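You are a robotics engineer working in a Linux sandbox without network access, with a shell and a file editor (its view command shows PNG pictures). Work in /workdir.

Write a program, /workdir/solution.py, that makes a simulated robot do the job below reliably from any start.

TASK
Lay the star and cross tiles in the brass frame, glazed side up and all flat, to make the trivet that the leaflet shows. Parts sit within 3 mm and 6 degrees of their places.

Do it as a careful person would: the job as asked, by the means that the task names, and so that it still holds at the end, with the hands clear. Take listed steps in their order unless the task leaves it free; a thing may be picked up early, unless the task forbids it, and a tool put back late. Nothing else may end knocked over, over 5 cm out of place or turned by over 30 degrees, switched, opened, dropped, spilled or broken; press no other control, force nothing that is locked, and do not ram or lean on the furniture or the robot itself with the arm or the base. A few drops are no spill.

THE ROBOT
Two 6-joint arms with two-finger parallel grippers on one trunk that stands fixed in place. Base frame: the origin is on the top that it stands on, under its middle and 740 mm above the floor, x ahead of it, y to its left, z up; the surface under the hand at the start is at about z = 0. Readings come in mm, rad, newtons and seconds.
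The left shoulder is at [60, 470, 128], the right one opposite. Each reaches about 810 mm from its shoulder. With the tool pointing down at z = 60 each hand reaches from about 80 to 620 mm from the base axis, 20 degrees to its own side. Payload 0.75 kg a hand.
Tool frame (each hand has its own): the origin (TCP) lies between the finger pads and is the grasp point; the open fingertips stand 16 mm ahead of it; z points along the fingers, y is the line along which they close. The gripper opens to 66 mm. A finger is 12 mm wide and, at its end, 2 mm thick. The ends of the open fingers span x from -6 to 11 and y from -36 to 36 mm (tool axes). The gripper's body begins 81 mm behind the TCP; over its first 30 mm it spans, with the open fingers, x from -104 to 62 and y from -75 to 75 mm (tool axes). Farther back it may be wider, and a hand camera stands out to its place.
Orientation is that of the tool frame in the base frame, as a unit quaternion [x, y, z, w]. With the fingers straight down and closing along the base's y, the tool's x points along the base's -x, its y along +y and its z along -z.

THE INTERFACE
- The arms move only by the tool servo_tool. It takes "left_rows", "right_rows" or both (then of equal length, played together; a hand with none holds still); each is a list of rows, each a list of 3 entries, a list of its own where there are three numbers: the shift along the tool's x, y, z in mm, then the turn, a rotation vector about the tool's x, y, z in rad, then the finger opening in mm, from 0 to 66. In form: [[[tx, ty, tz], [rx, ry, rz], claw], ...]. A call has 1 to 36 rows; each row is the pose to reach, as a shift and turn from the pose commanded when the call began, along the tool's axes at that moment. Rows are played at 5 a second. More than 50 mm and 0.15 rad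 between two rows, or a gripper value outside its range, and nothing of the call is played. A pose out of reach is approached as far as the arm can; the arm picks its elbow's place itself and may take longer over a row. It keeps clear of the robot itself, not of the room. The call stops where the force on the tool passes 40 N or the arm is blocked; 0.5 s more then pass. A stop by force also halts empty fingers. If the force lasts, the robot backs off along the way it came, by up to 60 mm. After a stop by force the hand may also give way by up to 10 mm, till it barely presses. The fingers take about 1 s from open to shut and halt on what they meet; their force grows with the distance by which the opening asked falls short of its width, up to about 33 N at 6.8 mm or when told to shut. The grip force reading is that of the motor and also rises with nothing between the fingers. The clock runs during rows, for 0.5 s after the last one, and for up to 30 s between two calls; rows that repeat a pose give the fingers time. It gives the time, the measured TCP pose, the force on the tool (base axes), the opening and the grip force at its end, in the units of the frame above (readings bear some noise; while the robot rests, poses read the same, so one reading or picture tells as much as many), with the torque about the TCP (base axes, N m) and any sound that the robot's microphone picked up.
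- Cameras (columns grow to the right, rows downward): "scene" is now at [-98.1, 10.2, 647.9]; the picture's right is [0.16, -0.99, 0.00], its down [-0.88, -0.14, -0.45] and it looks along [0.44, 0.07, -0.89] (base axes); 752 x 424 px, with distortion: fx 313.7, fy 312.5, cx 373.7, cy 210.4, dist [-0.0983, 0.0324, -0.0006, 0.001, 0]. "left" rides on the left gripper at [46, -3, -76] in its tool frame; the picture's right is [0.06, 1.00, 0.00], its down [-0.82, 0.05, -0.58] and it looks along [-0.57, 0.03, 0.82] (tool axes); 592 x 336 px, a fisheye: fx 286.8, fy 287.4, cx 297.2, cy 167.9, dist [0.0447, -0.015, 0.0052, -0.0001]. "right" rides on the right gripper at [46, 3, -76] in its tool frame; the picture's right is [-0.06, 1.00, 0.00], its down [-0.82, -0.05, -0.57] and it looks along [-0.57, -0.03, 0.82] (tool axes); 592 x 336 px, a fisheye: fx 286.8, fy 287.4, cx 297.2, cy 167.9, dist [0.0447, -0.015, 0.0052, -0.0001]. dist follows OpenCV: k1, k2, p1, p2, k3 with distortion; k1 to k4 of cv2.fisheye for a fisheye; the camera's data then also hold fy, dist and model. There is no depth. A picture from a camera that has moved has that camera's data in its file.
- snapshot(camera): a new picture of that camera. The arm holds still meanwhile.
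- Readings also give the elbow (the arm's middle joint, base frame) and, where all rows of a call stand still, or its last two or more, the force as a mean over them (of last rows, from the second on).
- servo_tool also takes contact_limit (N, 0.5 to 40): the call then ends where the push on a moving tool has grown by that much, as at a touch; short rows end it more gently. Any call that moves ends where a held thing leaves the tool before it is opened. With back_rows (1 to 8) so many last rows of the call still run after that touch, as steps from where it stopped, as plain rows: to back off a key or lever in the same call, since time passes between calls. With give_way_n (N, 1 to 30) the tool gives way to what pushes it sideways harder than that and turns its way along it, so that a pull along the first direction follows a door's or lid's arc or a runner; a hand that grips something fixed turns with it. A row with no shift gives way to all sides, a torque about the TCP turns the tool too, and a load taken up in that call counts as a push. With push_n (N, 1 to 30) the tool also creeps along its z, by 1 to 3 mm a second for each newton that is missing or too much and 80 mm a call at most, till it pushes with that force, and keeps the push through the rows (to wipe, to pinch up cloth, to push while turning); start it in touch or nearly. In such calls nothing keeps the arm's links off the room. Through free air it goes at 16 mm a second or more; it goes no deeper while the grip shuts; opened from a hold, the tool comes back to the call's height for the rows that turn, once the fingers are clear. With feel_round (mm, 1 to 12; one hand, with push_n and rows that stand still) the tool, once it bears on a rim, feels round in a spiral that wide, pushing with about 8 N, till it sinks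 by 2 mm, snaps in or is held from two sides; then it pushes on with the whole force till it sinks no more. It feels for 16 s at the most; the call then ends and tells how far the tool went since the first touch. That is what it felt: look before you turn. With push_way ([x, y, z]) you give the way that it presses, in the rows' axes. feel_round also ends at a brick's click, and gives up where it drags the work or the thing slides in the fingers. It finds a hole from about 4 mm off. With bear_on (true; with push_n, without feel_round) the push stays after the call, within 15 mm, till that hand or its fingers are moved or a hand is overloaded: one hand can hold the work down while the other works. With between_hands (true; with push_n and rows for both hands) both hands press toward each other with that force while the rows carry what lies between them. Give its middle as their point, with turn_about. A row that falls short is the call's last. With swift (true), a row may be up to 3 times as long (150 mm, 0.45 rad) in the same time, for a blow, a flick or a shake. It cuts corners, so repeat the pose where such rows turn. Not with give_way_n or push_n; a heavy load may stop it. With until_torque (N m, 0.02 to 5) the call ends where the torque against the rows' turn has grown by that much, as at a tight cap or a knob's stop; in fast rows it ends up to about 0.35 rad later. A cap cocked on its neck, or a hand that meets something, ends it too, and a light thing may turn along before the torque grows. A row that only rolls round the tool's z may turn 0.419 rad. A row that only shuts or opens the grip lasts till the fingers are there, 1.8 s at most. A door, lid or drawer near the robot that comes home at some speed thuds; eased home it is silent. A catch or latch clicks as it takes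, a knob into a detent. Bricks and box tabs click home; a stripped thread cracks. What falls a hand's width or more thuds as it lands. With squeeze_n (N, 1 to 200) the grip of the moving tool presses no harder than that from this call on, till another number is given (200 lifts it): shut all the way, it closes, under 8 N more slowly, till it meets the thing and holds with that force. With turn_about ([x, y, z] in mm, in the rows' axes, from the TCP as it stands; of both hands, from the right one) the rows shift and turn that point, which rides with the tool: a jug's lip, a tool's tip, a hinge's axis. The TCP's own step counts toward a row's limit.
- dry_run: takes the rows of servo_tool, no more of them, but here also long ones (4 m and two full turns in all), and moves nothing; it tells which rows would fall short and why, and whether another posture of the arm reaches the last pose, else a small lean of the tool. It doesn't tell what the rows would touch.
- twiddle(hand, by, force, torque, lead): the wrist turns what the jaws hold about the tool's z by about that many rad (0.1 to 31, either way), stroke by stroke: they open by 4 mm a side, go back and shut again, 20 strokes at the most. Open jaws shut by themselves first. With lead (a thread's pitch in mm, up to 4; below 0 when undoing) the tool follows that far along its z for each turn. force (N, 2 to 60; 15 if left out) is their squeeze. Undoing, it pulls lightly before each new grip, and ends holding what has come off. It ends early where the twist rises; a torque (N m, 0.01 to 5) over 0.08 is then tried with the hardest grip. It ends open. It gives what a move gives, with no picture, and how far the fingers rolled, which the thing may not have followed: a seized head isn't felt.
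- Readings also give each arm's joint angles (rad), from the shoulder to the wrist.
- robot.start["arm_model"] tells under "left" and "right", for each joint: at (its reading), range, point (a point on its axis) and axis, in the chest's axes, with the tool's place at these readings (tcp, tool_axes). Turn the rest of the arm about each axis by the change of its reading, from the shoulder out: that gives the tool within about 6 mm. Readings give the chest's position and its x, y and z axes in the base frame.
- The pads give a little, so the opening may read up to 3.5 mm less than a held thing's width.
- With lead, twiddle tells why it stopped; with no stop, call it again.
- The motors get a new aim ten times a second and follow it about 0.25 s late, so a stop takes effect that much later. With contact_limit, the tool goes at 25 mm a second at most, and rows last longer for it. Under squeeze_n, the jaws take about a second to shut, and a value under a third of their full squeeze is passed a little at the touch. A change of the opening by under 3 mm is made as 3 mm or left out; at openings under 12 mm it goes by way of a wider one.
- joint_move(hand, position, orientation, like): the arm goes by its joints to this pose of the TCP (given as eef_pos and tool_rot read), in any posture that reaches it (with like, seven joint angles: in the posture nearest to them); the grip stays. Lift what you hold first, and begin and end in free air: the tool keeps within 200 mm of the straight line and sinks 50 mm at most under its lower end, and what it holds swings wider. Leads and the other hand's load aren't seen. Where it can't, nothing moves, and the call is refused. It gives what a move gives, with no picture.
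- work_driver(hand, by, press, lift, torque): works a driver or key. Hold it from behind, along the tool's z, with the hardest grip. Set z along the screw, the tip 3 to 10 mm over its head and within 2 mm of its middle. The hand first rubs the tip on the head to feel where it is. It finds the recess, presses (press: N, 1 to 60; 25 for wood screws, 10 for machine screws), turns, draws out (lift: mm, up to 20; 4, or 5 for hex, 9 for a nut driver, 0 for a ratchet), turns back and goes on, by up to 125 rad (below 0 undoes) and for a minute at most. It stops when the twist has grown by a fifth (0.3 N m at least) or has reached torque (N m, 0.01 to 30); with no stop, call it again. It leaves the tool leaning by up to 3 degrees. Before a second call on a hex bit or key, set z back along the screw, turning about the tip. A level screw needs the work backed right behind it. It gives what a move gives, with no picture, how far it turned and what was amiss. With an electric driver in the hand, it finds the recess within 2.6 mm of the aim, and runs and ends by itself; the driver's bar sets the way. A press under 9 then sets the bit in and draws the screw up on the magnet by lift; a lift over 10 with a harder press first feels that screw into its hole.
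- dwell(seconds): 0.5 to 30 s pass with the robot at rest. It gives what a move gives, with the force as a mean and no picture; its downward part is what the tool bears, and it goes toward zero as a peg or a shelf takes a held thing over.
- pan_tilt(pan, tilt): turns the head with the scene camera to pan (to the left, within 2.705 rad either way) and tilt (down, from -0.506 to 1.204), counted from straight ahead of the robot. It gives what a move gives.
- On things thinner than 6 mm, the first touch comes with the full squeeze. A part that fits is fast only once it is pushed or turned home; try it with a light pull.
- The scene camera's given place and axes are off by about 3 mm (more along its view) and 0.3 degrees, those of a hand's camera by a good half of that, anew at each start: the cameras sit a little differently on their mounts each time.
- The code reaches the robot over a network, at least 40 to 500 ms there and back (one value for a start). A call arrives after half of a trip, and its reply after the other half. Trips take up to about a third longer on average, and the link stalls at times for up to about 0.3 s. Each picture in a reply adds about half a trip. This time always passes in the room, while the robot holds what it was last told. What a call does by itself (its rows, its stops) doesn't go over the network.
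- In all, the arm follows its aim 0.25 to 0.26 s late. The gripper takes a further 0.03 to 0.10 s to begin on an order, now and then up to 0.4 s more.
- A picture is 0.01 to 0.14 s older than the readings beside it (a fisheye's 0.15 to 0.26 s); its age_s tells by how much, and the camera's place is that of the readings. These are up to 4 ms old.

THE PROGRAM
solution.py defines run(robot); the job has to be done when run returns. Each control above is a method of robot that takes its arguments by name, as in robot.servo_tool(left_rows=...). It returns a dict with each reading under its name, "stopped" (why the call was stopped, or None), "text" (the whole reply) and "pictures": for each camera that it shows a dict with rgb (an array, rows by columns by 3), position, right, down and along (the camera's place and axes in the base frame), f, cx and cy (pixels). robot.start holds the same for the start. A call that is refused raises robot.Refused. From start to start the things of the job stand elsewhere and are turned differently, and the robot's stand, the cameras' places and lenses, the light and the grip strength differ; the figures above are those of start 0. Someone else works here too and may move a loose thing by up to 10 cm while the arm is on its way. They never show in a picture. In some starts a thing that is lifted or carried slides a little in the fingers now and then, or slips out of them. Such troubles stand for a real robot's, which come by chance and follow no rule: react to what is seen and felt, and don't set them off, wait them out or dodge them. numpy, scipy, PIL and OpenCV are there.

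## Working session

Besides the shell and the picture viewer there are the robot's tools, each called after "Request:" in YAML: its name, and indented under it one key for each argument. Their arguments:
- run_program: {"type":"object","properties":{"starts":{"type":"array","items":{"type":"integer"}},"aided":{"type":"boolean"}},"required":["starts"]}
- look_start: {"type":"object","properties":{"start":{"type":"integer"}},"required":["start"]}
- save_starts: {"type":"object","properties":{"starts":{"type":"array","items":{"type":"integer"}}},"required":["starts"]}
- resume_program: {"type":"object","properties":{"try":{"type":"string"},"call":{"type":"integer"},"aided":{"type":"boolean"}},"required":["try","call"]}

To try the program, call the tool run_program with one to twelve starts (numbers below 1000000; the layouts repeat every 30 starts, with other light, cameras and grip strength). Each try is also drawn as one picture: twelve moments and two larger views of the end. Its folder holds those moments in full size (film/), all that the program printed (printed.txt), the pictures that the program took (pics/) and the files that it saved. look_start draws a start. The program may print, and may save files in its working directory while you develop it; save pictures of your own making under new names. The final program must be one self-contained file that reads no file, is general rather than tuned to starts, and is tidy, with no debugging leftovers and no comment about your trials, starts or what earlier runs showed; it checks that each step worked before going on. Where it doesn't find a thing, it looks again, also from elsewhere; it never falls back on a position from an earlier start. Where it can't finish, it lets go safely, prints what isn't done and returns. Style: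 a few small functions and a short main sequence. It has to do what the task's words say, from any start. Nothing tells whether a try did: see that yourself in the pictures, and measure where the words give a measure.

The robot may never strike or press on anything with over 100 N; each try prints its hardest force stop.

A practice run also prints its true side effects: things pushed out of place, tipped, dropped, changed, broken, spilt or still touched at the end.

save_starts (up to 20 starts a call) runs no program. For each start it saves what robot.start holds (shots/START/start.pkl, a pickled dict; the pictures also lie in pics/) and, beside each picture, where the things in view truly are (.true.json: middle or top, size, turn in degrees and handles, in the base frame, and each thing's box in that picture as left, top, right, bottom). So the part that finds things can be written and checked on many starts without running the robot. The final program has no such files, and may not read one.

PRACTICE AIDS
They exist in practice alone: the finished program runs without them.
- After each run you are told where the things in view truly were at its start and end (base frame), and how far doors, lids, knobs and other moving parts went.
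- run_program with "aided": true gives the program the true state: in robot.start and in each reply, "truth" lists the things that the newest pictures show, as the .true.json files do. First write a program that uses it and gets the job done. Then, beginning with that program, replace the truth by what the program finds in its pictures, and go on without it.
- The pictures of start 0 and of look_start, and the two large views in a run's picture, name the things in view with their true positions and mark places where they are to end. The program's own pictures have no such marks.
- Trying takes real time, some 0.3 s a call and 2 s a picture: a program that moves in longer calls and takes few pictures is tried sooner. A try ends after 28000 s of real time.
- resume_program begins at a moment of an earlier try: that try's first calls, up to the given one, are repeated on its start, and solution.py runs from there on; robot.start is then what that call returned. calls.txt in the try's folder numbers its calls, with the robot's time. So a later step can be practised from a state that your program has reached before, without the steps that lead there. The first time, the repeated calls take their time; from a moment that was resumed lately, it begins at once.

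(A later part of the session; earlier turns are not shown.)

```bash
cd /workdir && ls -la && wc -l src/*.py && cat build.py dev.py
```

```text
total 84
drwxr-xr-x  9 agent agent  4096 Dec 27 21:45 .
drwxr-xr-x 22 root  root   4096 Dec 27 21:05 ..
-rw-r--r--  1 agent agent   278 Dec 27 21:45 build.py
-rw-r--r--  1 agent agent  3481 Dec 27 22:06 dev.py
drwxr-xr-x  2 agent agent  4096 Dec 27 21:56 exp
-rw-r--r--  1 agent agent  1202 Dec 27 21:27 kin.py
-rw-r--r--  1 agent agent   594 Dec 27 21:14 mont.py
-rw-r--r--  1 agent agent  1749 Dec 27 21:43 old_paramfit.py
drwxr-xr-x  2 agent agent  4096 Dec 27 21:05 pics
drwxr-xr-x 23 agent agent  4096 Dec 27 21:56 runs
drwxr-xr-x 32 agent agent  4096 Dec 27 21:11 shots
-rw-r--r--  1 agent agent 23690 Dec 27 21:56 solution.py
drwxr-xr-x  2 agent agent  4096 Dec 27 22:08 src
drwxr-xr-x  3 agent agent  4096 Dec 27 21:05 start0
drwxr-xr-x  2 agent agent  4096 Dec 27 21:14 v
   76 src/a_geom.py
  205 src/b_shapes.py
  121 src/c_view.py
   71 src/d_find.py
  104 src/d_table.py
  122 src/e_arm.py
  146 src/f_plan.py
  845 total
import sys,glob
# usage: build.py [extra files appended]   -> solution.py
parts=sorted(glob.glob('/workdir/src/[a-y]_*.py'))+sys.argv[1:]
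open('/workdir/solution.py','w').write(''.join(open(p).read() for p in parts))
print(len(open('/workdir/solution.py').readlines()),'lines')
import pickle,sys,glob,os,time
for f in sorted(glob.glob('/workdir/src/[a-y]_*.py')): exec(compile(open(f).read(),f,'exec'))
np.set_printoptions(precision=2,suppress=True,linewidth=200)
def rd(h,r): return pose(r[h+'_eef_pos'],Rotation.from_quat(r[h+'_tool_rot']).as_matrix())
def campose(p):
    return pose(p['position'],Rotation.from_matrix(np.array([p['right'],p['down'],p['along']]).T).as_matrix())
def snaps(path):
    D=pickle.load(open(path,'rb'));S=[];last={}
    for e in D['log']:
        if e['kind']!='snap': last[e['hand']]=e; continue
        p=list(e['r']['pictures'].values())[0]; h=e['hand']
        if h!='scene': S.append(dict(h=h,pic=p,r=last[h]['r'],cmd=last[h]['cmd'],gap=last[h]['r'][h+'_finger_gap'],tile=e.get('tile')))
    return S,D['truth']
def overlay(view,items,centre=None,half=110,z=3,clear=False):
    im=np.clip(view.rgb[:,:,::-1],0,255).astype(np.uint8).copy()
    if clear: im[view.clear==0]=im[view.clear==0]//2+np.array([60,0,60],np.uint8)
    if centre is None: x0=y0=0; sub=im
    else:
        x0,y0=int(centre[0])-half,int(centre[1])-half
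        sub=cv2.copyMakeBorder(im,600,600,600,600,cv2.BORDER_CONSTANT)[y0+600:y0+600+2*half,x0+600:x0+600+2*half]
    sub=cv2.resize(sub,None,fx=z,fy=z,interpolation=cv2.INTER_CUBIC)
    for sh,T in items:
        o=Outline(view,sh,T)
        if len(o.edges)<1: continue
        off,cl=o.search(view,2)
        for p,f,c in zip(o.pixels,off,cl):
            u=((p-(x0,y0)+.5)*z-.5)*16
            cv2.circle(sub,(int(u[0]),int(u[1])),12,(0,255,0) if c>.3 and abs(f)<.8 else (0,0,255),-1,cv2.LINE_AA,4)
    return sub
def grid(ims,cols,out):
    h=max(i.shape[0] for i in ims); w=max(i.shape[1] for i in ims); rows=(len(ims)+cols-1)//cols
    M=np.zeros((rows*h,cols*w,3),np.uint8)
    for k,i in enumerate(ims): M[k//cols*h:k//cols*h+i.shape[0],k%cols*w:k%cols*w+i.shape[1]]=i
    cv2.imwrite(out,M)
def label(im,s,y=14): cv2.putText(im,s,(3,y),0,0.45,(0,0,0),3); cv2.putText(im,s,(3,y),0,0.45,(255,255,255),1); return im
KIND={'black corner tile':CORNER,'teal edge tile':EDGE,'blue star tile':BLUE_STAR,'white star tile':WHITE_STAR,'yellow cross tile':CROSS}
def truepose(t):
    sh=KIND[t['name']]; mid=(sh.outline.max(0)+sh.outline.min(0))/2
    return pose(t['centre'])@turn(Z,t['yaw'])@shift(-mid[0],-mid[1])
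MOUNT0={'left':twist([46.44,-2.85,-76.19,-.48988,-.46076,1.45911]),'right':twist([46.55,2.84,-76.15,-.46799,-.49781,1.57491])}
def rays(view,px):
    u=cv2.fisheye.undistortPoints(np.array(px,float).reshape(-1,1,2),np.array([[view.focal[0],0,view.centre[0]],[0,view.focal[1],view.centre[1]],[0,0,1]]),np.array(view.dist)).reshape(-1,2)
    return unit(np.c_[u,np.ones(len(u))])@view.place[:3,:3].T
def mount_of(st,h,pic=None):
    pic=pic or pickle.load(open(f'/workdir/shots/{st}/start.pkl','rb'))['pictures'][h]
    return inv(fit(View(pic,MOUNT0[h]),Fingers(66),np.eye(4),(16,12,8,5,3,2,2),slack=(2,2,2,.002,.002,.002)))@MOUNT0[h]
def views(path,st):
    S,truth=snaps(path);M={h:mount_of(st,h) for h in('left','right')}
    for s in S:
        tool=campose(s['pic'])@inv(MOUNT0[s['h']]);v=View(s['pic'],tool@M[s['h']])
        v=covered(v,[apply(tool,p) for p in Fingers(s['gap']).hulls],3);s['v']=v;s['tool']=tool
    return S,truth
import json
def alltruth(st):
    T={}
    for f in glob.glob(f'/workdir/shots/{st%30}/pics/*.true.json'):
        d=json.load(open(f))
        for t in d if isinstance(d,list) else d['things']: T[tuple(t['centre'])]=t
    return list(T.values())
```

```bash
cd /workdir && cat src/a_geom.py src/b_shapes.py src/c_view.py
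```

```text
import collections
import copy
import itertools

import cv2
import numpy as np
from scipy.spatial.transform import Rotation
from scipy.stats import siegelslopes

X, Y, Z = np.eye(3)


# ---------------------------------------------------------------- poses (4 x 4, mm)

def unit(v):
    return v / (np.linalg.norm(v, axis=-1, keepdims=True) + 1e-9)


def pose(position=(0, 0, 0), rotation=None):
    T = np.eye(4)
    T[:3, 3] = position
    if rotation is not None:
        T[:3, :3] = rotation
    return T


def shift(x=0.0, y=0.0, z=0.0):
    return pose((x, y, z))


def turn(axis, degrees):
    c, s = np.cos(np.radians(degrees)), np.sin(np.radians(degrees))
    x, y, z = axis
    skew = np.array([[0, -z, y], [z, 0, -x], [-y, x, 0]])
    return pose(rotation=c * np.eye(3) + s * skew + (1 - c) * np.outer(axis, axis))


def inv(T):
    return pose(-T[:3, :3].T @ T[:3, 3], T[:3, :3].T)


def apply(T, points):
    return points @ T[:3, :3].T + T[:3, 3]


def rotvec(T):
    return cv2.Rodrigues(np.ascontiguousarray(T[:3, :3]))[0].ravel()


def twist(step):
    """The pose for a shift and a rotation vector."""
    return pose(step[:3], cv2.Rodrigues(np.array(step[3:], float))[0])


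def untwist(T):
    return np.r_[T[:3, 3], rotvec(T)]


def angle(T):
    return np.degrees(np.arccos(np.clip((np.trace(T[:3, :3]) - 1) / 2, -1, 1)))


def distance(A, B):
    return np.linalg.norm(A[:3, 3] - B[:3, 3])


def tilt(T):
    return np.degrees(np.arccos(np.clip(T[2, 2], -1, 1)))


def heading(T):
    return np.degrees(np.arctan2(T[1, 0] - T[0, 1], T[0, 0] + T[1, 1]))


def wrap(degrees, period=360):
    return (degrees + period / 2) % period - period / 2


# ---------------------------------------------------------------- the parts

PITCH = 66.0                    # from one star's middle to the next
LEG = PITCH / 2 * (1 - 0.5 ** 0.5)      # the width of a corner tile's leg, half that of a cross's arm
THICK = 14.0
PAINT = {name: np.array(rgb, float) for name, rgb in dict(
    black=(35, 33, 33), teal=(55, 175, 180), navy=(25, 55, 70), blue=(40, 60, 160),
    white=(225, 220, 210), yellow=(215, 185, 75), rust=(160, 95, 45),
    clay=(190, 170, 140)).items()}
SAMPLE = np.dtype([("point", float, 3), ("along", float, 3), ("inward", float, 3),
                   ("faces", float, (2, 3)), ("hue", float, 3), ("line", bool)])


def stroke(a, b, inward, faces, hue=(0, 0, 0), line=False, step=1.5):
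    """Samples of one straight edge. hue is the change of colour toward inward, where known."""
    a, b = np.array(a, float), np.array(b, float)
    count = max(1, round(np.linalg.norm(b - a) / step))
    edge = np.zeros(count, SAMPLE)
    edge["point"] = a + np.outer((np.arange(count) + 0.5) / count, b - a)
    edge["along"] = (b - a) / count
    edge["inward"], edge["faces"], edge["line"] = inward, faces, line
    edge["hue"] = unit(np.array(hue, float))
    return edge


def sides(outline, z):
    """Ends and outward normal of each side of a counter-clockwise outline at height z."""
    points = np.c_[outline, np.full(len(outline), z)]
    return [(a, b, unit(np.cross(b - a, Z))) for a, b in zip(points, np.roll(points, -1, 0))]


def inset(outline, by):
    after = np.array([normal[:2] for _, _, normal in sides(outline, 0)])
    before = np.roll(after, 1, 0)
    return outline - by * (before + after) / (1 + (before * after).sum(1))[:, None]


def spun(points, count):
    return [np.array(points) @ turn(Z, 360 * k / count)[:2, :2].T for k in range(count)]


def square(half):
    return np.vstack(spun([(half, half)], 4))


def dot(x, y, radius):
    return np.vstack(spun([(radius, 0)], max(6, round(4 * radius)))) + (x, y)


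def petal(start, end, half_width):
    along = np.linspace(-1, 1, round((end - start) / 2))
    half = np.c_[(start + end) / 2 + along * (end - start) / 2, -half_width * (1 - along ** 2) ** 0.83]
    return np.vstack([half[:-1], half[:0:-1] * (1, -1)])


class Shape:
    """Anything whose edges can be looked for in a picture."""

    def __init__(self, edges):
        self.edges = edges

    def shown(self, points, eye):
        return np.ones(len(points), bool)


class Tile(Shape):
    """A prism, glazed on its upper part and tapered at its foot, with its origin at half its thickness."""

    def __init__(self, name, pattern, folds, glaze, border, motifs):
        self.name, self.folds = name, folds
        self.outline = inset(pattern, 0.5)
        self.middle = np.r_[(self.outline.min(0) + self.outline.max(0)) / 2, 0]
        top, edges = THICK / 2, []
        walls, feet = sides(self.outline, 0), sides(inset(pattern, 2.0), -top)
        self.corners = np.array([a + top * Z for a, _, _ in walls] + [a - 2 * Z for a, _, _ in walls]
                                + [a for a, _, _ in feet])
        for (a, b, normal), (_, _, before), (c, d, _) in zip(walls, walls[-1:] + walls, feet):
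            edges.append(stroke(c, d, Z, (-Z, unit(normal - 0.28 * Z))))
            edges.append(stroke(a + 6.5 * Z, b + 6.5 * Z, -normal, (Z, normal)))
            edges.append(stroke(a + 1.3 * Z, b + 1.3 * Z, Z, (normal, normal), PAINT[glaze] - PAINT["clay"]))
            if np.cross(before, normal)[2] > 0:
                edges.append(stroke(a - 2 * Z, a + 6.5 * Z, b - a, (before, normal)))
                edges.append(stroke(c, a - 2 * Z, b - a, (before, normal)))
        painted = [stroke(a, b, -normal, (Z, Z), PAINT[border] - PAINT[glaze], line=True)
                   for a, b, normal in sides(inset(pattern, 2.6), top)]
        painted += [stroke(a, b, -normal, (Z, Z), PAINT[paint] - PAINT[ground])
                    for figures, paint, ground in motifs for figure in figures for a, b, normal in sides(figure, top)]
        super().__init__(np.concatenate(edges + painted))
        self.face = Shape(np.concatenate(painted))
        self.coarse = self.edges[~self.edges["line"]][::3]

    def clearance(self, points):
        """How far points lie outside the prism."""
        side = np.roll(self.outline, -1, 0) - self.outline
        away = points[:, None, :2] - self.outline
        along = np.clip((away * side).sum(2) / (side * side).sum(1), 0, 1)
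        beside = np.linalg.norm(away - along[..., None] * side, axis=2).min(1)
        passes = (away[..., 1] < 0) != (away[..., 1] < side[:, 1])
        inside = (passes & (away[..., 0] < away[..., 1] * side[:, 0] / (side[:, 1] + 1e-9))).sum(1) % 2
        return np.maximum(np.where(inside, -beside, beside), np.abs(points[:, 2]) - THICK / 2)

    def shown(self, points, eye):
        """Which points of the surface the prism itself doesn't hide from the eye."""
        ray = eye - points
        rise = np.where(np.abs(ray[:, 2]) < 1e-6, 1e-6, ray[:, 2])
        leave = (np.sign(rise) * THICK / 2 - points[:, 2]) / rise
        core = self.corners[-len(self.outline):, :2] * 0.99
        side = np.roll(core, -1, 0) - core
        gap = core[None] - points[:, None, :2]
        across = ray[:, :1] * side[:, 1] - ray[:, 1:2] * side[:, 0] + 1e-9
        t = (gap[..., 0] * side[:, 1] - gap[..., 1] * side[:, 0]) / across
        s = (gap[..., 0] * ray[:, 1:2] - gap[..., 1] * ray[:, :1]) / across
        return ~((t > 1e-3) & (t < leave[:, None]) & (s > 0) & (s < 1) & (across < 0)).any(1)


class Piece:
    """A tile at a pose."""

    def __init__(self, kind, T):
        self.kind, self.pose = kind, T

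    def middle(self):
        return apply(self.pose, self.kind.middle)

    def slices(self):
        return [apply(self.pose, np.c_[self.kind.outline, np.full(len(self.kind.outline), z)]) for z in (0, -7, 7)]

    def clearance(self, points):
        return self.kind.clearance(apply(inv(self.pose), points))


def make_tiles(r=PITCH / 2, w=LEG):
    star = np.vstack(spun([(r, 0), (r - w, w)], 8))
    cross = np.vstack(spun([(w, -w), (r - w, -w), (r, 0), (r - w, w)], 4))
    edge = np.array([(-r, 0), (r, 0), (r - w, w), (w, w), (w, r - w), (0, r), (-w, r - w), (-w, w), (w - r, w)])
    corner = np.array([(0, 0), (r, 0), (r - w, w), (w, w), (w, r - w), (0, r)])

    def flower(ground, outer, inner):
        return [(spun(petal(6.55, 24.3, 3.73), 8), outer, ground), (spun(petal(10.3, 20.6, 1.47), 8), inner, outer),
                ([dot(0, 0, 5.7)], outer, ground), ([dot(0, 0, 3.22)], inner, outer),
                (spun(dot(16.12, 6.68, 1.47), 8), inner, ground)]

    edge_motifs = [([spun(petal(7.67, 25.37, 3.66), 4)[1] - (0, w)], "navy", "teal"),
                   ([dot(9.03 * k, 4.87 - w, 1.2) for k in range(-2, 3)], "navy", "teal")]
    corner_motifs = [([dot(4.9 + 7.08 * i - w, 4.9 + 7.08 * j - w, 1.28) for i, j in
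                       ((0, 0), (1, 0), (2, 0), (0, 1), (0, 2))], "yellow", "black")]
    cross_motifs = [(spun(petal(4.67, 25.41, 3.63), 4), "blue", "yellow"), ([dot(0, 0, 2.94)], "white", "yellow")]
    return (Tile("corner", corner - w, 1, "black", "yellow", corner_motifs),
            Tile("edge", edge - (0, w), 1, "teal", "navy", edge_motifs),
            Tile("blue star", star, 8, "blue", "white", flower("blue", "white", "yellow")),
            Tile("white star", star, 8, "white", "rust", flower("white", "rust", "blue")),
            Tile("cross", cross, 4, "yellow", "blue", cross_motifs))


def make_frame():
    """The brass frame, with its origin in the middle of its floor."""
    edges = []
    for k in range(4):
        out, along = turn(Z, 90 * k)[:3, :2].T
        for half, z, inward, face, hue in (
                (66.65, 0, -out, -out, (-0.2, 0.3, 1)), (66.62, RIM - 2.37, Z, -out, (1, 1, 0.7)),
                (67.96, RIM, out, Z, (1, 1, 0.8)), (78.17, RIM, -out, unit(Z + 1.3 * out), (1, 1, 0.8)),
                (80, RIM - 2.04, -out, -out, (1, -0.5, -0.6)), (80, RIM - 2.04, Z, out, (1, 0.8, 0.4)),
                (80, RIM - 14.24, Z, out, (1, 0, -1))):
            middle = half * out + z * Z
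            edges.append(stroke(middle - half * along, middle + half * along, inward, (face, face), hue, step=3))
        for stud in np.arange(-10, 10) * 7.3:
            middle = 73 * out + stud * along + RIM * Z
            for side in (-1, 1):
                at = middle + 1.4 * side * along
                edges.append(stroke(at - 0.7 * out, at + 0.7 * out, along, (Z, Z), (-1, -1, -1), line=True))
    return Shape(np.concatenate(edges))


class Fingers(Shape):
    """The fingers' silhouette at an opening, in the tool frame."""

    def __init__(self, gap):
        edges, self.hulls = [], []
        for side in (-1, 1):
            def at(*points):
                return (np.array(points, float) + (0, gap / 2, 0)) * (1, side, 1)
            front, back, rim, ridge, heel = at((8.31, -0.08, 16), (-1.52, -0.08, 16.1), (8.31, 1.94, 16),
                                               (12.41, 11.3, -5), (-16.47, 4.07, -25))
            for a, b, inward, step in ((front - X, back + X, side * Y, 0.5), (rim + (ridge - rim) / 20, ridge, -X, 1),
                                       (back + (heel - back) / 20, heel, side * Y, 1.5)):
                edges.append(stroke(a, b, inward, (-Z, -Z), (-1, -1, -1), step=step))
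            self.hulls.append(np.vstack([rim, front, back, at((-31, 8, -65), (-5, 45, -65), (20.2, 29.2, -45))]))
            self.hulls.append(at((28, 4.5, -45), (10, 4.5, -45), (-10, 6, -68), (-10, 36, -68), (28, 33, -47)))
        super().__init__(np.concatenate(edges))


def finger_points(gap):
    """Points round the ends of both fingers, those of the very tips first."""
    return np.array([(x, side * (gap / 2 + y), 16 - up) for up in (0, 5, 11, 19, 29) for side in (-1, 1)
                     for x in np.linspace(-1.5 - 0.365 * up, 8.3 + 0.195 * up, 3) for y in (0.1 * up, 1.9 + 0.445 * up)])


FLOOR = 7.8                     # the height of the frame's floor over the table
RIM = 10.2                      # the rim's height over the frame's floor
TIP = np.array([3.4, 0, 16])    # the middle between the fingertips, in the tool frame
FRAME = make_frame()
TILES = CORNER, EDGE, BLUE_STAR, WHITE_STAR, CROSS = make_tiles()


# ---------------------------------------------------------------- pictures

class View:
    """A picture with its lens and its place."""

    def __init__(self, picture, place=None):
        self.rgb = np.asarray(picture["rgb"], np.float32)
        self.focal = np.array([picture["f"], picture["fy"]])
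        self.centre = np.array([picture["cx"], picture["cy"]])
        self.dist, self.fisheye = picture["dist"], picture["model"] == "fisheye"
        axes = Rotation.from_matrix(np.c_[picture["right"], picture["down"], picture["along"]])
        self.place = pose(picture["position"], axes.as_matrix()) if place is None else place
        glare = cv2.erode((self.rgb.min(2) > 243).astype(np.uint8), np.ones((5, 5)))
        self.clear = 1 - glare                  # 0 where nothing can be seen of the work

    def project(self, points):
        x, y, z = np.moveaxis((points - self.place[:3, 3]) @ self.place[:3, :3], -1, 0)
        if self.fisheye:
            radius = np.hypot(x, y) + 1e-9
            off = np.minimum(np.arctan2(radius, z), 1.6)
            scale = off * np.polyval([*self.dist[::-1], 1], off ** 2) / radius
            return np.stack([x * scale, y * scale], -1) * self.focal + self.centre
        x, y = x / np.maximum(z, 1), y / np.maximum(z, 1)
        k1, k2, p1, p2, k3 = self.dist
        r2 = x * x + y * y
        scale = np.polyval([k3, k2, k1, 1], r2)
        return np.stack([x * scale + 2 * p1 * x * y + p2 * (r2 + 2 * x * x),
                         y * scale + 2 * p2 * x * y + p1 * (r2 + 2 * y * y)], -1) * self.focal + self.centre

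    def colours(self, pixels):
        return cv2.remap(self.rgb, pixels.astype(np.float32), None, cv2.INTER_LINEAR,
                         borderMode=cv2.BORDER_REPLICATE)

    def sees(self, pixels):
        height, width = self.clear.shape
        u, v = np.moveaxis(np.clip(pixels, -1, 9999).round().astype(int), -1, 0)
        inside = (u > 1) & (v > 1) & (u < width - 2) & (v < height - 2)
        return inside & (self.clear[v.clip(0, height - 1), u.clip(0, width - 1)] > 0)


class Outline:
    """The edges of a shape at a pose as they should appear in a view."""

    def __init__(self, view, shape, T, min_facing=0.12):
        eye = apply(inv(T), view.place[:3, 3])
        edges = shape.edges
        facing = np.einsum("nij,nj->ni", edges["faces"], unit(eye - edges["point"])).max(1)
        edges = edges[facing > min_facing]
        edges = edges[shape.shown(edges["point"], eye)]
        points = apply(T, edges["point"])
        pixels = view.project(points)
        seen = view.sees(pixels)
        self.edges, self.points, self.pixels = edges[seen], points[seen], pixels[seen]
        slope = (view.project(self.points[:, None] + 0.1 * np.eye(3)) - self.pixels[:, None]) / 0.1
        along = np.einsum("ni,nij->nj", self.edges["along"] @ T[:3, :3].T, slope)
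        inward = np.einsum("ni,nij->nj", self.edges["inward"] @ T[:3, :3].T, slope)
        self.length, self.along = np.linalg.norm(along, axis=1), unit(along)
        normal = self.along[:, ::-1] * (1, -1)
        self.normal = normal * np.where((normal * inward).sum(1) < 0, -1, 1)[:, None]
        self.slope = np.einsum("nij,nj->ni", slope, self.normal)    # pixels across the edge for each mm

    def search(self, view, reach):
        """How far each edge lies from its place in the picture (pixels), and how clearly it shows."""
        steps = np.arange(-2 * reach - 4, 2 * reach + 5) / 2
        path = self.pixels[:, None] + steps[:, None] * self.normal[:, None]
        strip = sum(view.colours(path + k * self.along[:, None]) for k in (-1, 0, 1)) / 3
        rise = (strip[:, 4:-2] + strip[:, 5:-1] - strip[:, 2:-4] - strip[:, 1:-5]) / 4
        ridge = (2 * strip[:, 3:-3] - strip[:, 6:] - strip[:, :-6]) / 3
        change = np.where(self.edges["line"][:, None, None], ridge, rise)
        hue = self.edges["hue"]
        answer = np.where(hue.any(1)[:, None], np.einsum("nsc,nc->ns", change, hue), np.linalg.norm(change, axis=2))
        before, here, after = answer[:, :-2], answer[:, 1:-1], answer[:, 2:]
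        steps = steps[4:-4]
        peaks = np.where((here >= before) & (here > after) & (here > 0), here, 0)
        rows, best = np.arange(len(hue)), np.argmax(np.sqrt(peaks) * np.exp(-(steps / reach) ** 2), 1)
        before, here, after = before[rows, best], here[rows, best], after[rows, best]
        offset = steps[best] + np.clip(0.25 * (before - after) / (before - 2 * here + after - 1e-6), -0.25, 0.25)
        strength = peaks[rows, best] * view.sees(self.pixels + offset[:, None] * self.normal)
        return offset, np.clip((strength - 3) / 9, 0, 1)


def fit(view, shape, T, reaches=(6, 4, 3, 2, 2), prior=None, slack=(20, 20, 20, 0.5, 0.5, 0.5)):
    """Moves a pose till the shape's edges lie on the picture's, held to prior within slack (mm, rad)."""
    prior, stiffness = T if prior is None else prior, np.diag(1 / np.square(slack))
    for reach in reaches:
        outline = Outline(view, shape, T)
        if len(outline.edges) < 8:
            break
        offset, clarity = outline.search(view, reach)
        rates = np.c_[outline.slope, np.cross(outline.points - T[:3, 3], outline.slope)]
        back = np.r_[prior[:3, 3] - T[:3, 3], rotvec(prior @ inv(T))]
        step = np.zeros(6)
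        for spread in (1, 0.5, 0.25, 0.2):
            weights = clarity / (1 + ((offset - rates @ step) / (spread * reach)) ** 2) ** 2
            weighted = rates.T * weights
            step = np.linalg.solve(weighted @ rates + stiffness, weighted @ offset + stiffness @ back)
        T = pose(T[:3, 3] + step[:3], twist(step)[:3, :3] @ T[:3, :3])
    return T


def support(view, shape, T):
    """The share of a shape's expected edges that the picture shows, and their length in pixels."""
    outline = Outline(view, shape, T)
    if len(outline.edges) < 8:
        return 0.0, 0.0
    offset, clarity = outline.search(view, 2)
    total = outline.length.sum()
    return (clarity * np.exp(-(offset / 1.0) ** 2)) @ outline.length / total, total


def covered(view, polygons, margin=3):
    """The view without what lies behind these polygons in space."""
    hidden = np.zeros_like(view.clear)
    for polygon in polygons:
        border = np.linspace(polygon, np.roll(polygon, -1, 0), 6, endpoint=False, axis=1).reshape(-1, 3)
        cv2.fillPoly(hidden, [view.project(border).round().astype(np.int32)], 1)
    view = copy.copy(view)
    view.clear = view.clear & (1 - cv2.dilate(hidden, cv2.getStructuringElement(cv2.MORPH_ELLIPSE, (2 * margin + 1,) * 2)))
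    return view
```

```bash
cd /workdir && cat src/d_find.py src/d_table.py
```

```text
# ---------------------------------------------------------------- knowing a tile from near by

def resting_turns(kind):
    """The ways in which a tile can lie: glaze up, propped on something, on an edge, glaze down."""
    step = 15 if kind is CORNER else 9
    lying = np.arange(0, 360 / kind.folds, step)
    around = np.arange(0, 360, step)
    ways = [[turn(Z, yaw) @ face for yaw in lying] for face in (np.eye(4), turn(X, 180))]
    if kind.folds == 1:
        ways += [[turn(Z, yaw) @ turn(axis, lean) for yaw in around] for axis in (X, Y) for lean in (-26, 26)]
    backs = {CORNER: (0, 90, 225), EDGE: (0, 135, 225), CROSS: (45,)}.get(kind, (22.5,))
    return ways + [[turn(Z, yaw) @ turn(X, 82) @ turn(Z, back) for yaw in around] for back in backs]


class Patch:
    """What a view shows round a point, square to the line of sight at a pixel a mm, as edges of eight directions."""

    def __init__(self, view, point, reach):
        self.point, self.reach, self.half = point, reach, reach + 42
        self.sight = point - view.place[:3, 3]
        right = unit(np.cross(view.place[:3, 1], self.sight))
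        self.axes = np.array([right, np.cross(unit(self.sight), right), unit(self.sight)])
        ticks = np.arange(-self.half, self.half + 0.1, 0.5)
        pixels = view.project(point + np.dstack(np.meshgrid(ticks, ticks)) @ self.axes[:2])
        picture, seen = cv2.pyrDown(view.colours(pixels)), view.sees(pixels[::2, ::2])
        across, down = (cv2.Sobel(picture, -1, *order) / 8 for order in ((1, 0), (0, 1)))
        slopes = [np.linalg.norm(np.cos(a) * across + np.sin(a) * down, axis=2) for a in np.arange(8) * np.pi / 8]
        edges = [np.where(seen, np.tanh(np.maximum(slopes[k] - 2 * slopes[k - 4], 0) / 8), 0.3) for k in range(8)]
        edges = [cv2.GaussianBlur(cv2.dilate(edge.astype(np.float32), np.ones((3, 3))), (0, 0), 1) for edge in edges]
        self.windows = np.lib.stride_tricks.sliding_window_view(np.array(edges) - 0.4, (2 * reach + 1,) * 2, (1, 2))

    def match(self, kind, turned):
        """The best score and pose for a tile that is turned so."""
        edges = kind.coarse[(kind.coarse["faces"] @ (self.axes[2] @ turned[:3, :3])).min(1) < -0.2]
        into = (self.axes @ turned[:3, :3]).T
        points, along = (edges["point"] - kind.middle) @ into, edges["along"] @ into
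        spots = np.round(points[:, :2] / (1 + points[:, 2:] / np.linalg.norm(self.sight))).astype(int) + 42
        way = np.round(np.arctan2(along[:, 0], -along[:, 1]) * 8 / np.pi).astype(int) % 8
        weights = np.linalg.norm(along[:, :2], axis=1).astype(np.float32)
        scores = np.tensordot(weights, self.windows[way, spots[:, 1], spots[:, 0]], 1)
        row, column = np.unravel_index(scores.argmax(), scores.shape)
        middle = self.point + np.array([column - self.reach, row - self.reach]) @ self.axes[:2]
        return scores.max() / np.sqrt(weights.sum()), pose(middle) @ turned @ pose(-kind.middle)


def guesses(view, point, kinds, reach):
    """Rough poses for each way of lying, the likeliest first."""
    patch, found = Patch(view, point, reach), []
    for kind in kinds:
        for way in resting_turns(kind):
            matches = sorted((patch.match(kind, turned) for turned in way), key=lambda match: -match[0])
            other = next((match for match in matches if angle(inv(match[1]) @ matches[0][1]) > 40), None)
            found += [(score, Piece(kind, T)) for score, T in filter(None, (matches[0], other))]
    return [piece for _, piece in sorted(found, key=lambda guess: -guess[0])]


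def recognise(views, point, kinds=TILES, reach=24, known=()):
    """The tile near a point that fits the views best, and the share of its edges that they show."""
    best = (0, None, 0)
    for view in views:
        for piece in guesses(view, point, kinds, reach)[:30]:
            T = fit(view, piece.kind, piece.pose, (7, 5, 4, 3, 2, 2), slack=(8, 8, 5, 0.2, 0.2, 0.2))
            if any(other.kind is piece.kind and distance(other.pose, T) < 11 for other in known):
                continue
            fits = [fit(other, piece.kind, T, (5, 3, 2), slack=(1, 1, 1, 0.02, 0.02, 0.02)) for other in views]
            shares, lengths = np.array([support(other, piece.kind, at) for other, at in zip(views, fits)]).T
            if (shares - 0.4) @ lengths > best[0]:
                best = (shares - 0.4) @ lengths, Piece(piece.kind, fits[-1]), shares @ lengths / lengths.sum()
    return best[1:]


# ---------------------------------------------------------------- the table from the head

CELL = 2.0                      # mm of the table for each pixel of its map
GRID = np.dstack(np.meshgrid(np.arange(-20, 780, CELL), np.arange(-620, 620, CELL), indexing="ij"))


def disc(radius):
    return cv2.getStructuringElement(cv2.MORPH_ELLIPSE, (2 * round(radius / CELL) + 1,) * 2)


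def largest(mask):
    _, labels, stats, _ = cv2.connectedComponentsWithStats(mask.astype(np.uint8))
    return (labels == 1 + stats[1:, cv2.CC_STAT_AREA].argmax()).astype(np.uint8)


def hull(mask):
    return cv2.fillConvexPoly(np.zeros_like(mask), cv2.convexHull(cv2.findNonZero(mask)), 1)


def plan_view(view, height):
    pixels = view.project(np.dstack([GRID, np.full(GRID.shape[:2], height)]))
    return view.colours(pixels), view.sees(pixels)


def find_frame(view):
    """The pose of the square ring of brass."""
    rgb, seen = plan_view(view, 18)
    brass = np.clip((rgb[..., :2].min(2) - rgb[..., 2]) / (rgb[..., 1] + 20), 0, 0.5) * seen
    ticks, best = np.arange(-130, 131, CELL), (-np.inf, None)
    for yaw in range(-45, 45, 2):
        out = np.abs(np.dstack(np.meshgrid(ticks, ticks, indexing="ij")) @ turn(Z, yaw)[:2, :2]).max(2)
        ring, beside = np.abs(out - 73) < 5, np.abs(np.abs(out - 73) - 14) < 3
        scores = cv2.filter2D(brass, -1, ring / ring.sum() - beside / beside.sum())
        if scores.max() > best[0]:
            best = scores.max(), shift(*GRID.reshape(-1, 2)[scores.argmax()], FLOOR) @ turn(Z, yaw)
    return best[1] if best[0] > 0.1 else None


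def find_leaflet(pale):
    """The middle of the easel's near edge, with x pointing away from the robot."""
    points = GRID[pale > 0]
    columns = np.flatnonzero(pale.any(0))
    edge = GRID[pale.argmax(0)[columns], columns]
    edge = edge[edge[:, 0] < np.percentile(edge[:, 0], 25) + 50]
    slope, offset = siegelslopes(edge[:, 0], edge[:, 1])
    foot = shift(x=offset) @ turn(Z, -np.degrees(np.arctan(slope)))
    points = apply(inv(foot), np.c_[points, np.zeros(len(points))])
    return foot @ shift(y=points[points[:, 0] < 60, 1].mean())


def oddness(rgb):
    """How little each place looks like anything that goes on in a line from it, as cloths and rims do."""
    rgb = cv2.GaussianBlur(np.sqrt(rgb + 10), (0, 0), 1)
    size, least = rgb.shape[1::-1], np.full(rgb.shape[:2], np.inf, np.float32)
    for way in np.radians(np.arange(0, 360, 3)):
        total = np.zeros_like(least)
        for far in np.arange(16, 100, 12) / CELL:
            moved = cv2.warpAffine(rgb, np.array([[1, 0, far * np.cos(way)], [0, 1, far * np.sin(way)]]), size,
                                   borderMode=cv2.BORDER_REPLICATE)
            total += np.minimum(cv2.transform(cv2.absdiff(moved, rgb), np.ones((1, 3))), 6)
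        least = np.minimum(least, total / 7)
    return least


class Table:
    """What the head sees: the frame, the leaflet, the spots that may be tiles, and the bare cloth."""

    def __init__(self, view):
        rgb, seen = plan_view(view, 0)
        smooth = cv2.GaussianBlur(rgb, (0, 0), 1.5) + 10
        green = largest(seen & (smooth[..., 1] > 1.14 * smooth[..., 0]))
        ratio = smooth / np.median(smooth[green > 0], 0)
        warmth = ratio[..., 0] / ratio[..., 1]
        cloth = cv2.erode(hull(largest(seen & (np.abs(warmth - 1) < 0.12))), disc(12))
        pale = cloth & (warmth > 1.15) & (ratio[..., 2] > 0.8 * ratio[..., 0] - 0.25) & (ratio[..., 2] > 0.9)
        pale = hull(largest(cv2.morphologyEx(pale, cv2.MORPH_OPEN, disc(4))))
        self.leaflet, self.frame = find_leaflet(pale), find_frame(view)
        room = cloth & (1 - cv2.dilate(pale, disc(6)))
        for foot, radius in (((0, 0), 70), ((60, 470), 115), ((60, -470), 115)):
            room &= np.linalg.norm(GRID - foot, axis=2) > radius
        odd = oddness(plan_view(view, 13)[0]) * room
        self.bare = cv2.distanceTransform(room & (np.abs(warmth - 1) < 0.15) & (odd < 1.5), cv2.DIST_L2, 5) * CELL
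        self.odd = np.clip(odd - 1.2, 0, 1.5)

    @staticmethod
    def cells(points):
        return np.clip(np.round((points[..., :2] - GRID[0, 0]) / CELL), 0, np.array(GRID.shape[:2]) - 1).astype(int)

    def room_at(self, points):
        """How far the bare cloth reaches round these points."""
        return self.bare[tuple(self.cells(points).T)]

    def explain(self, outline, margin):
        """Takes what lies in an outline off the map of odd places, and tells how odd it was."""
        inside = cv2.fillPoly(np.zeros(self.odd.shape, np.uint8), [self.cells(outline)[:, ::-1].astype(np.int32)], 1)
        oddest = self.odd[cv2.dilate(inside, disc(6)) > 0].mean()
        self.odd[cv2.dilate(inside, disc(margin)) > 0] = 0
        return oddest

    def next_spot(self):
        blobs = cv2.GaussianBlur(self.odd, (0, 0), 9 / CELL) + cv2.GaussianBlur(self.odd, (0, 0), 18 / CELL)
        return np.r_[GRID.reshape(-1, 2)[blobs.argmax()], 13] if blobs.max() > 0.3 else None
```

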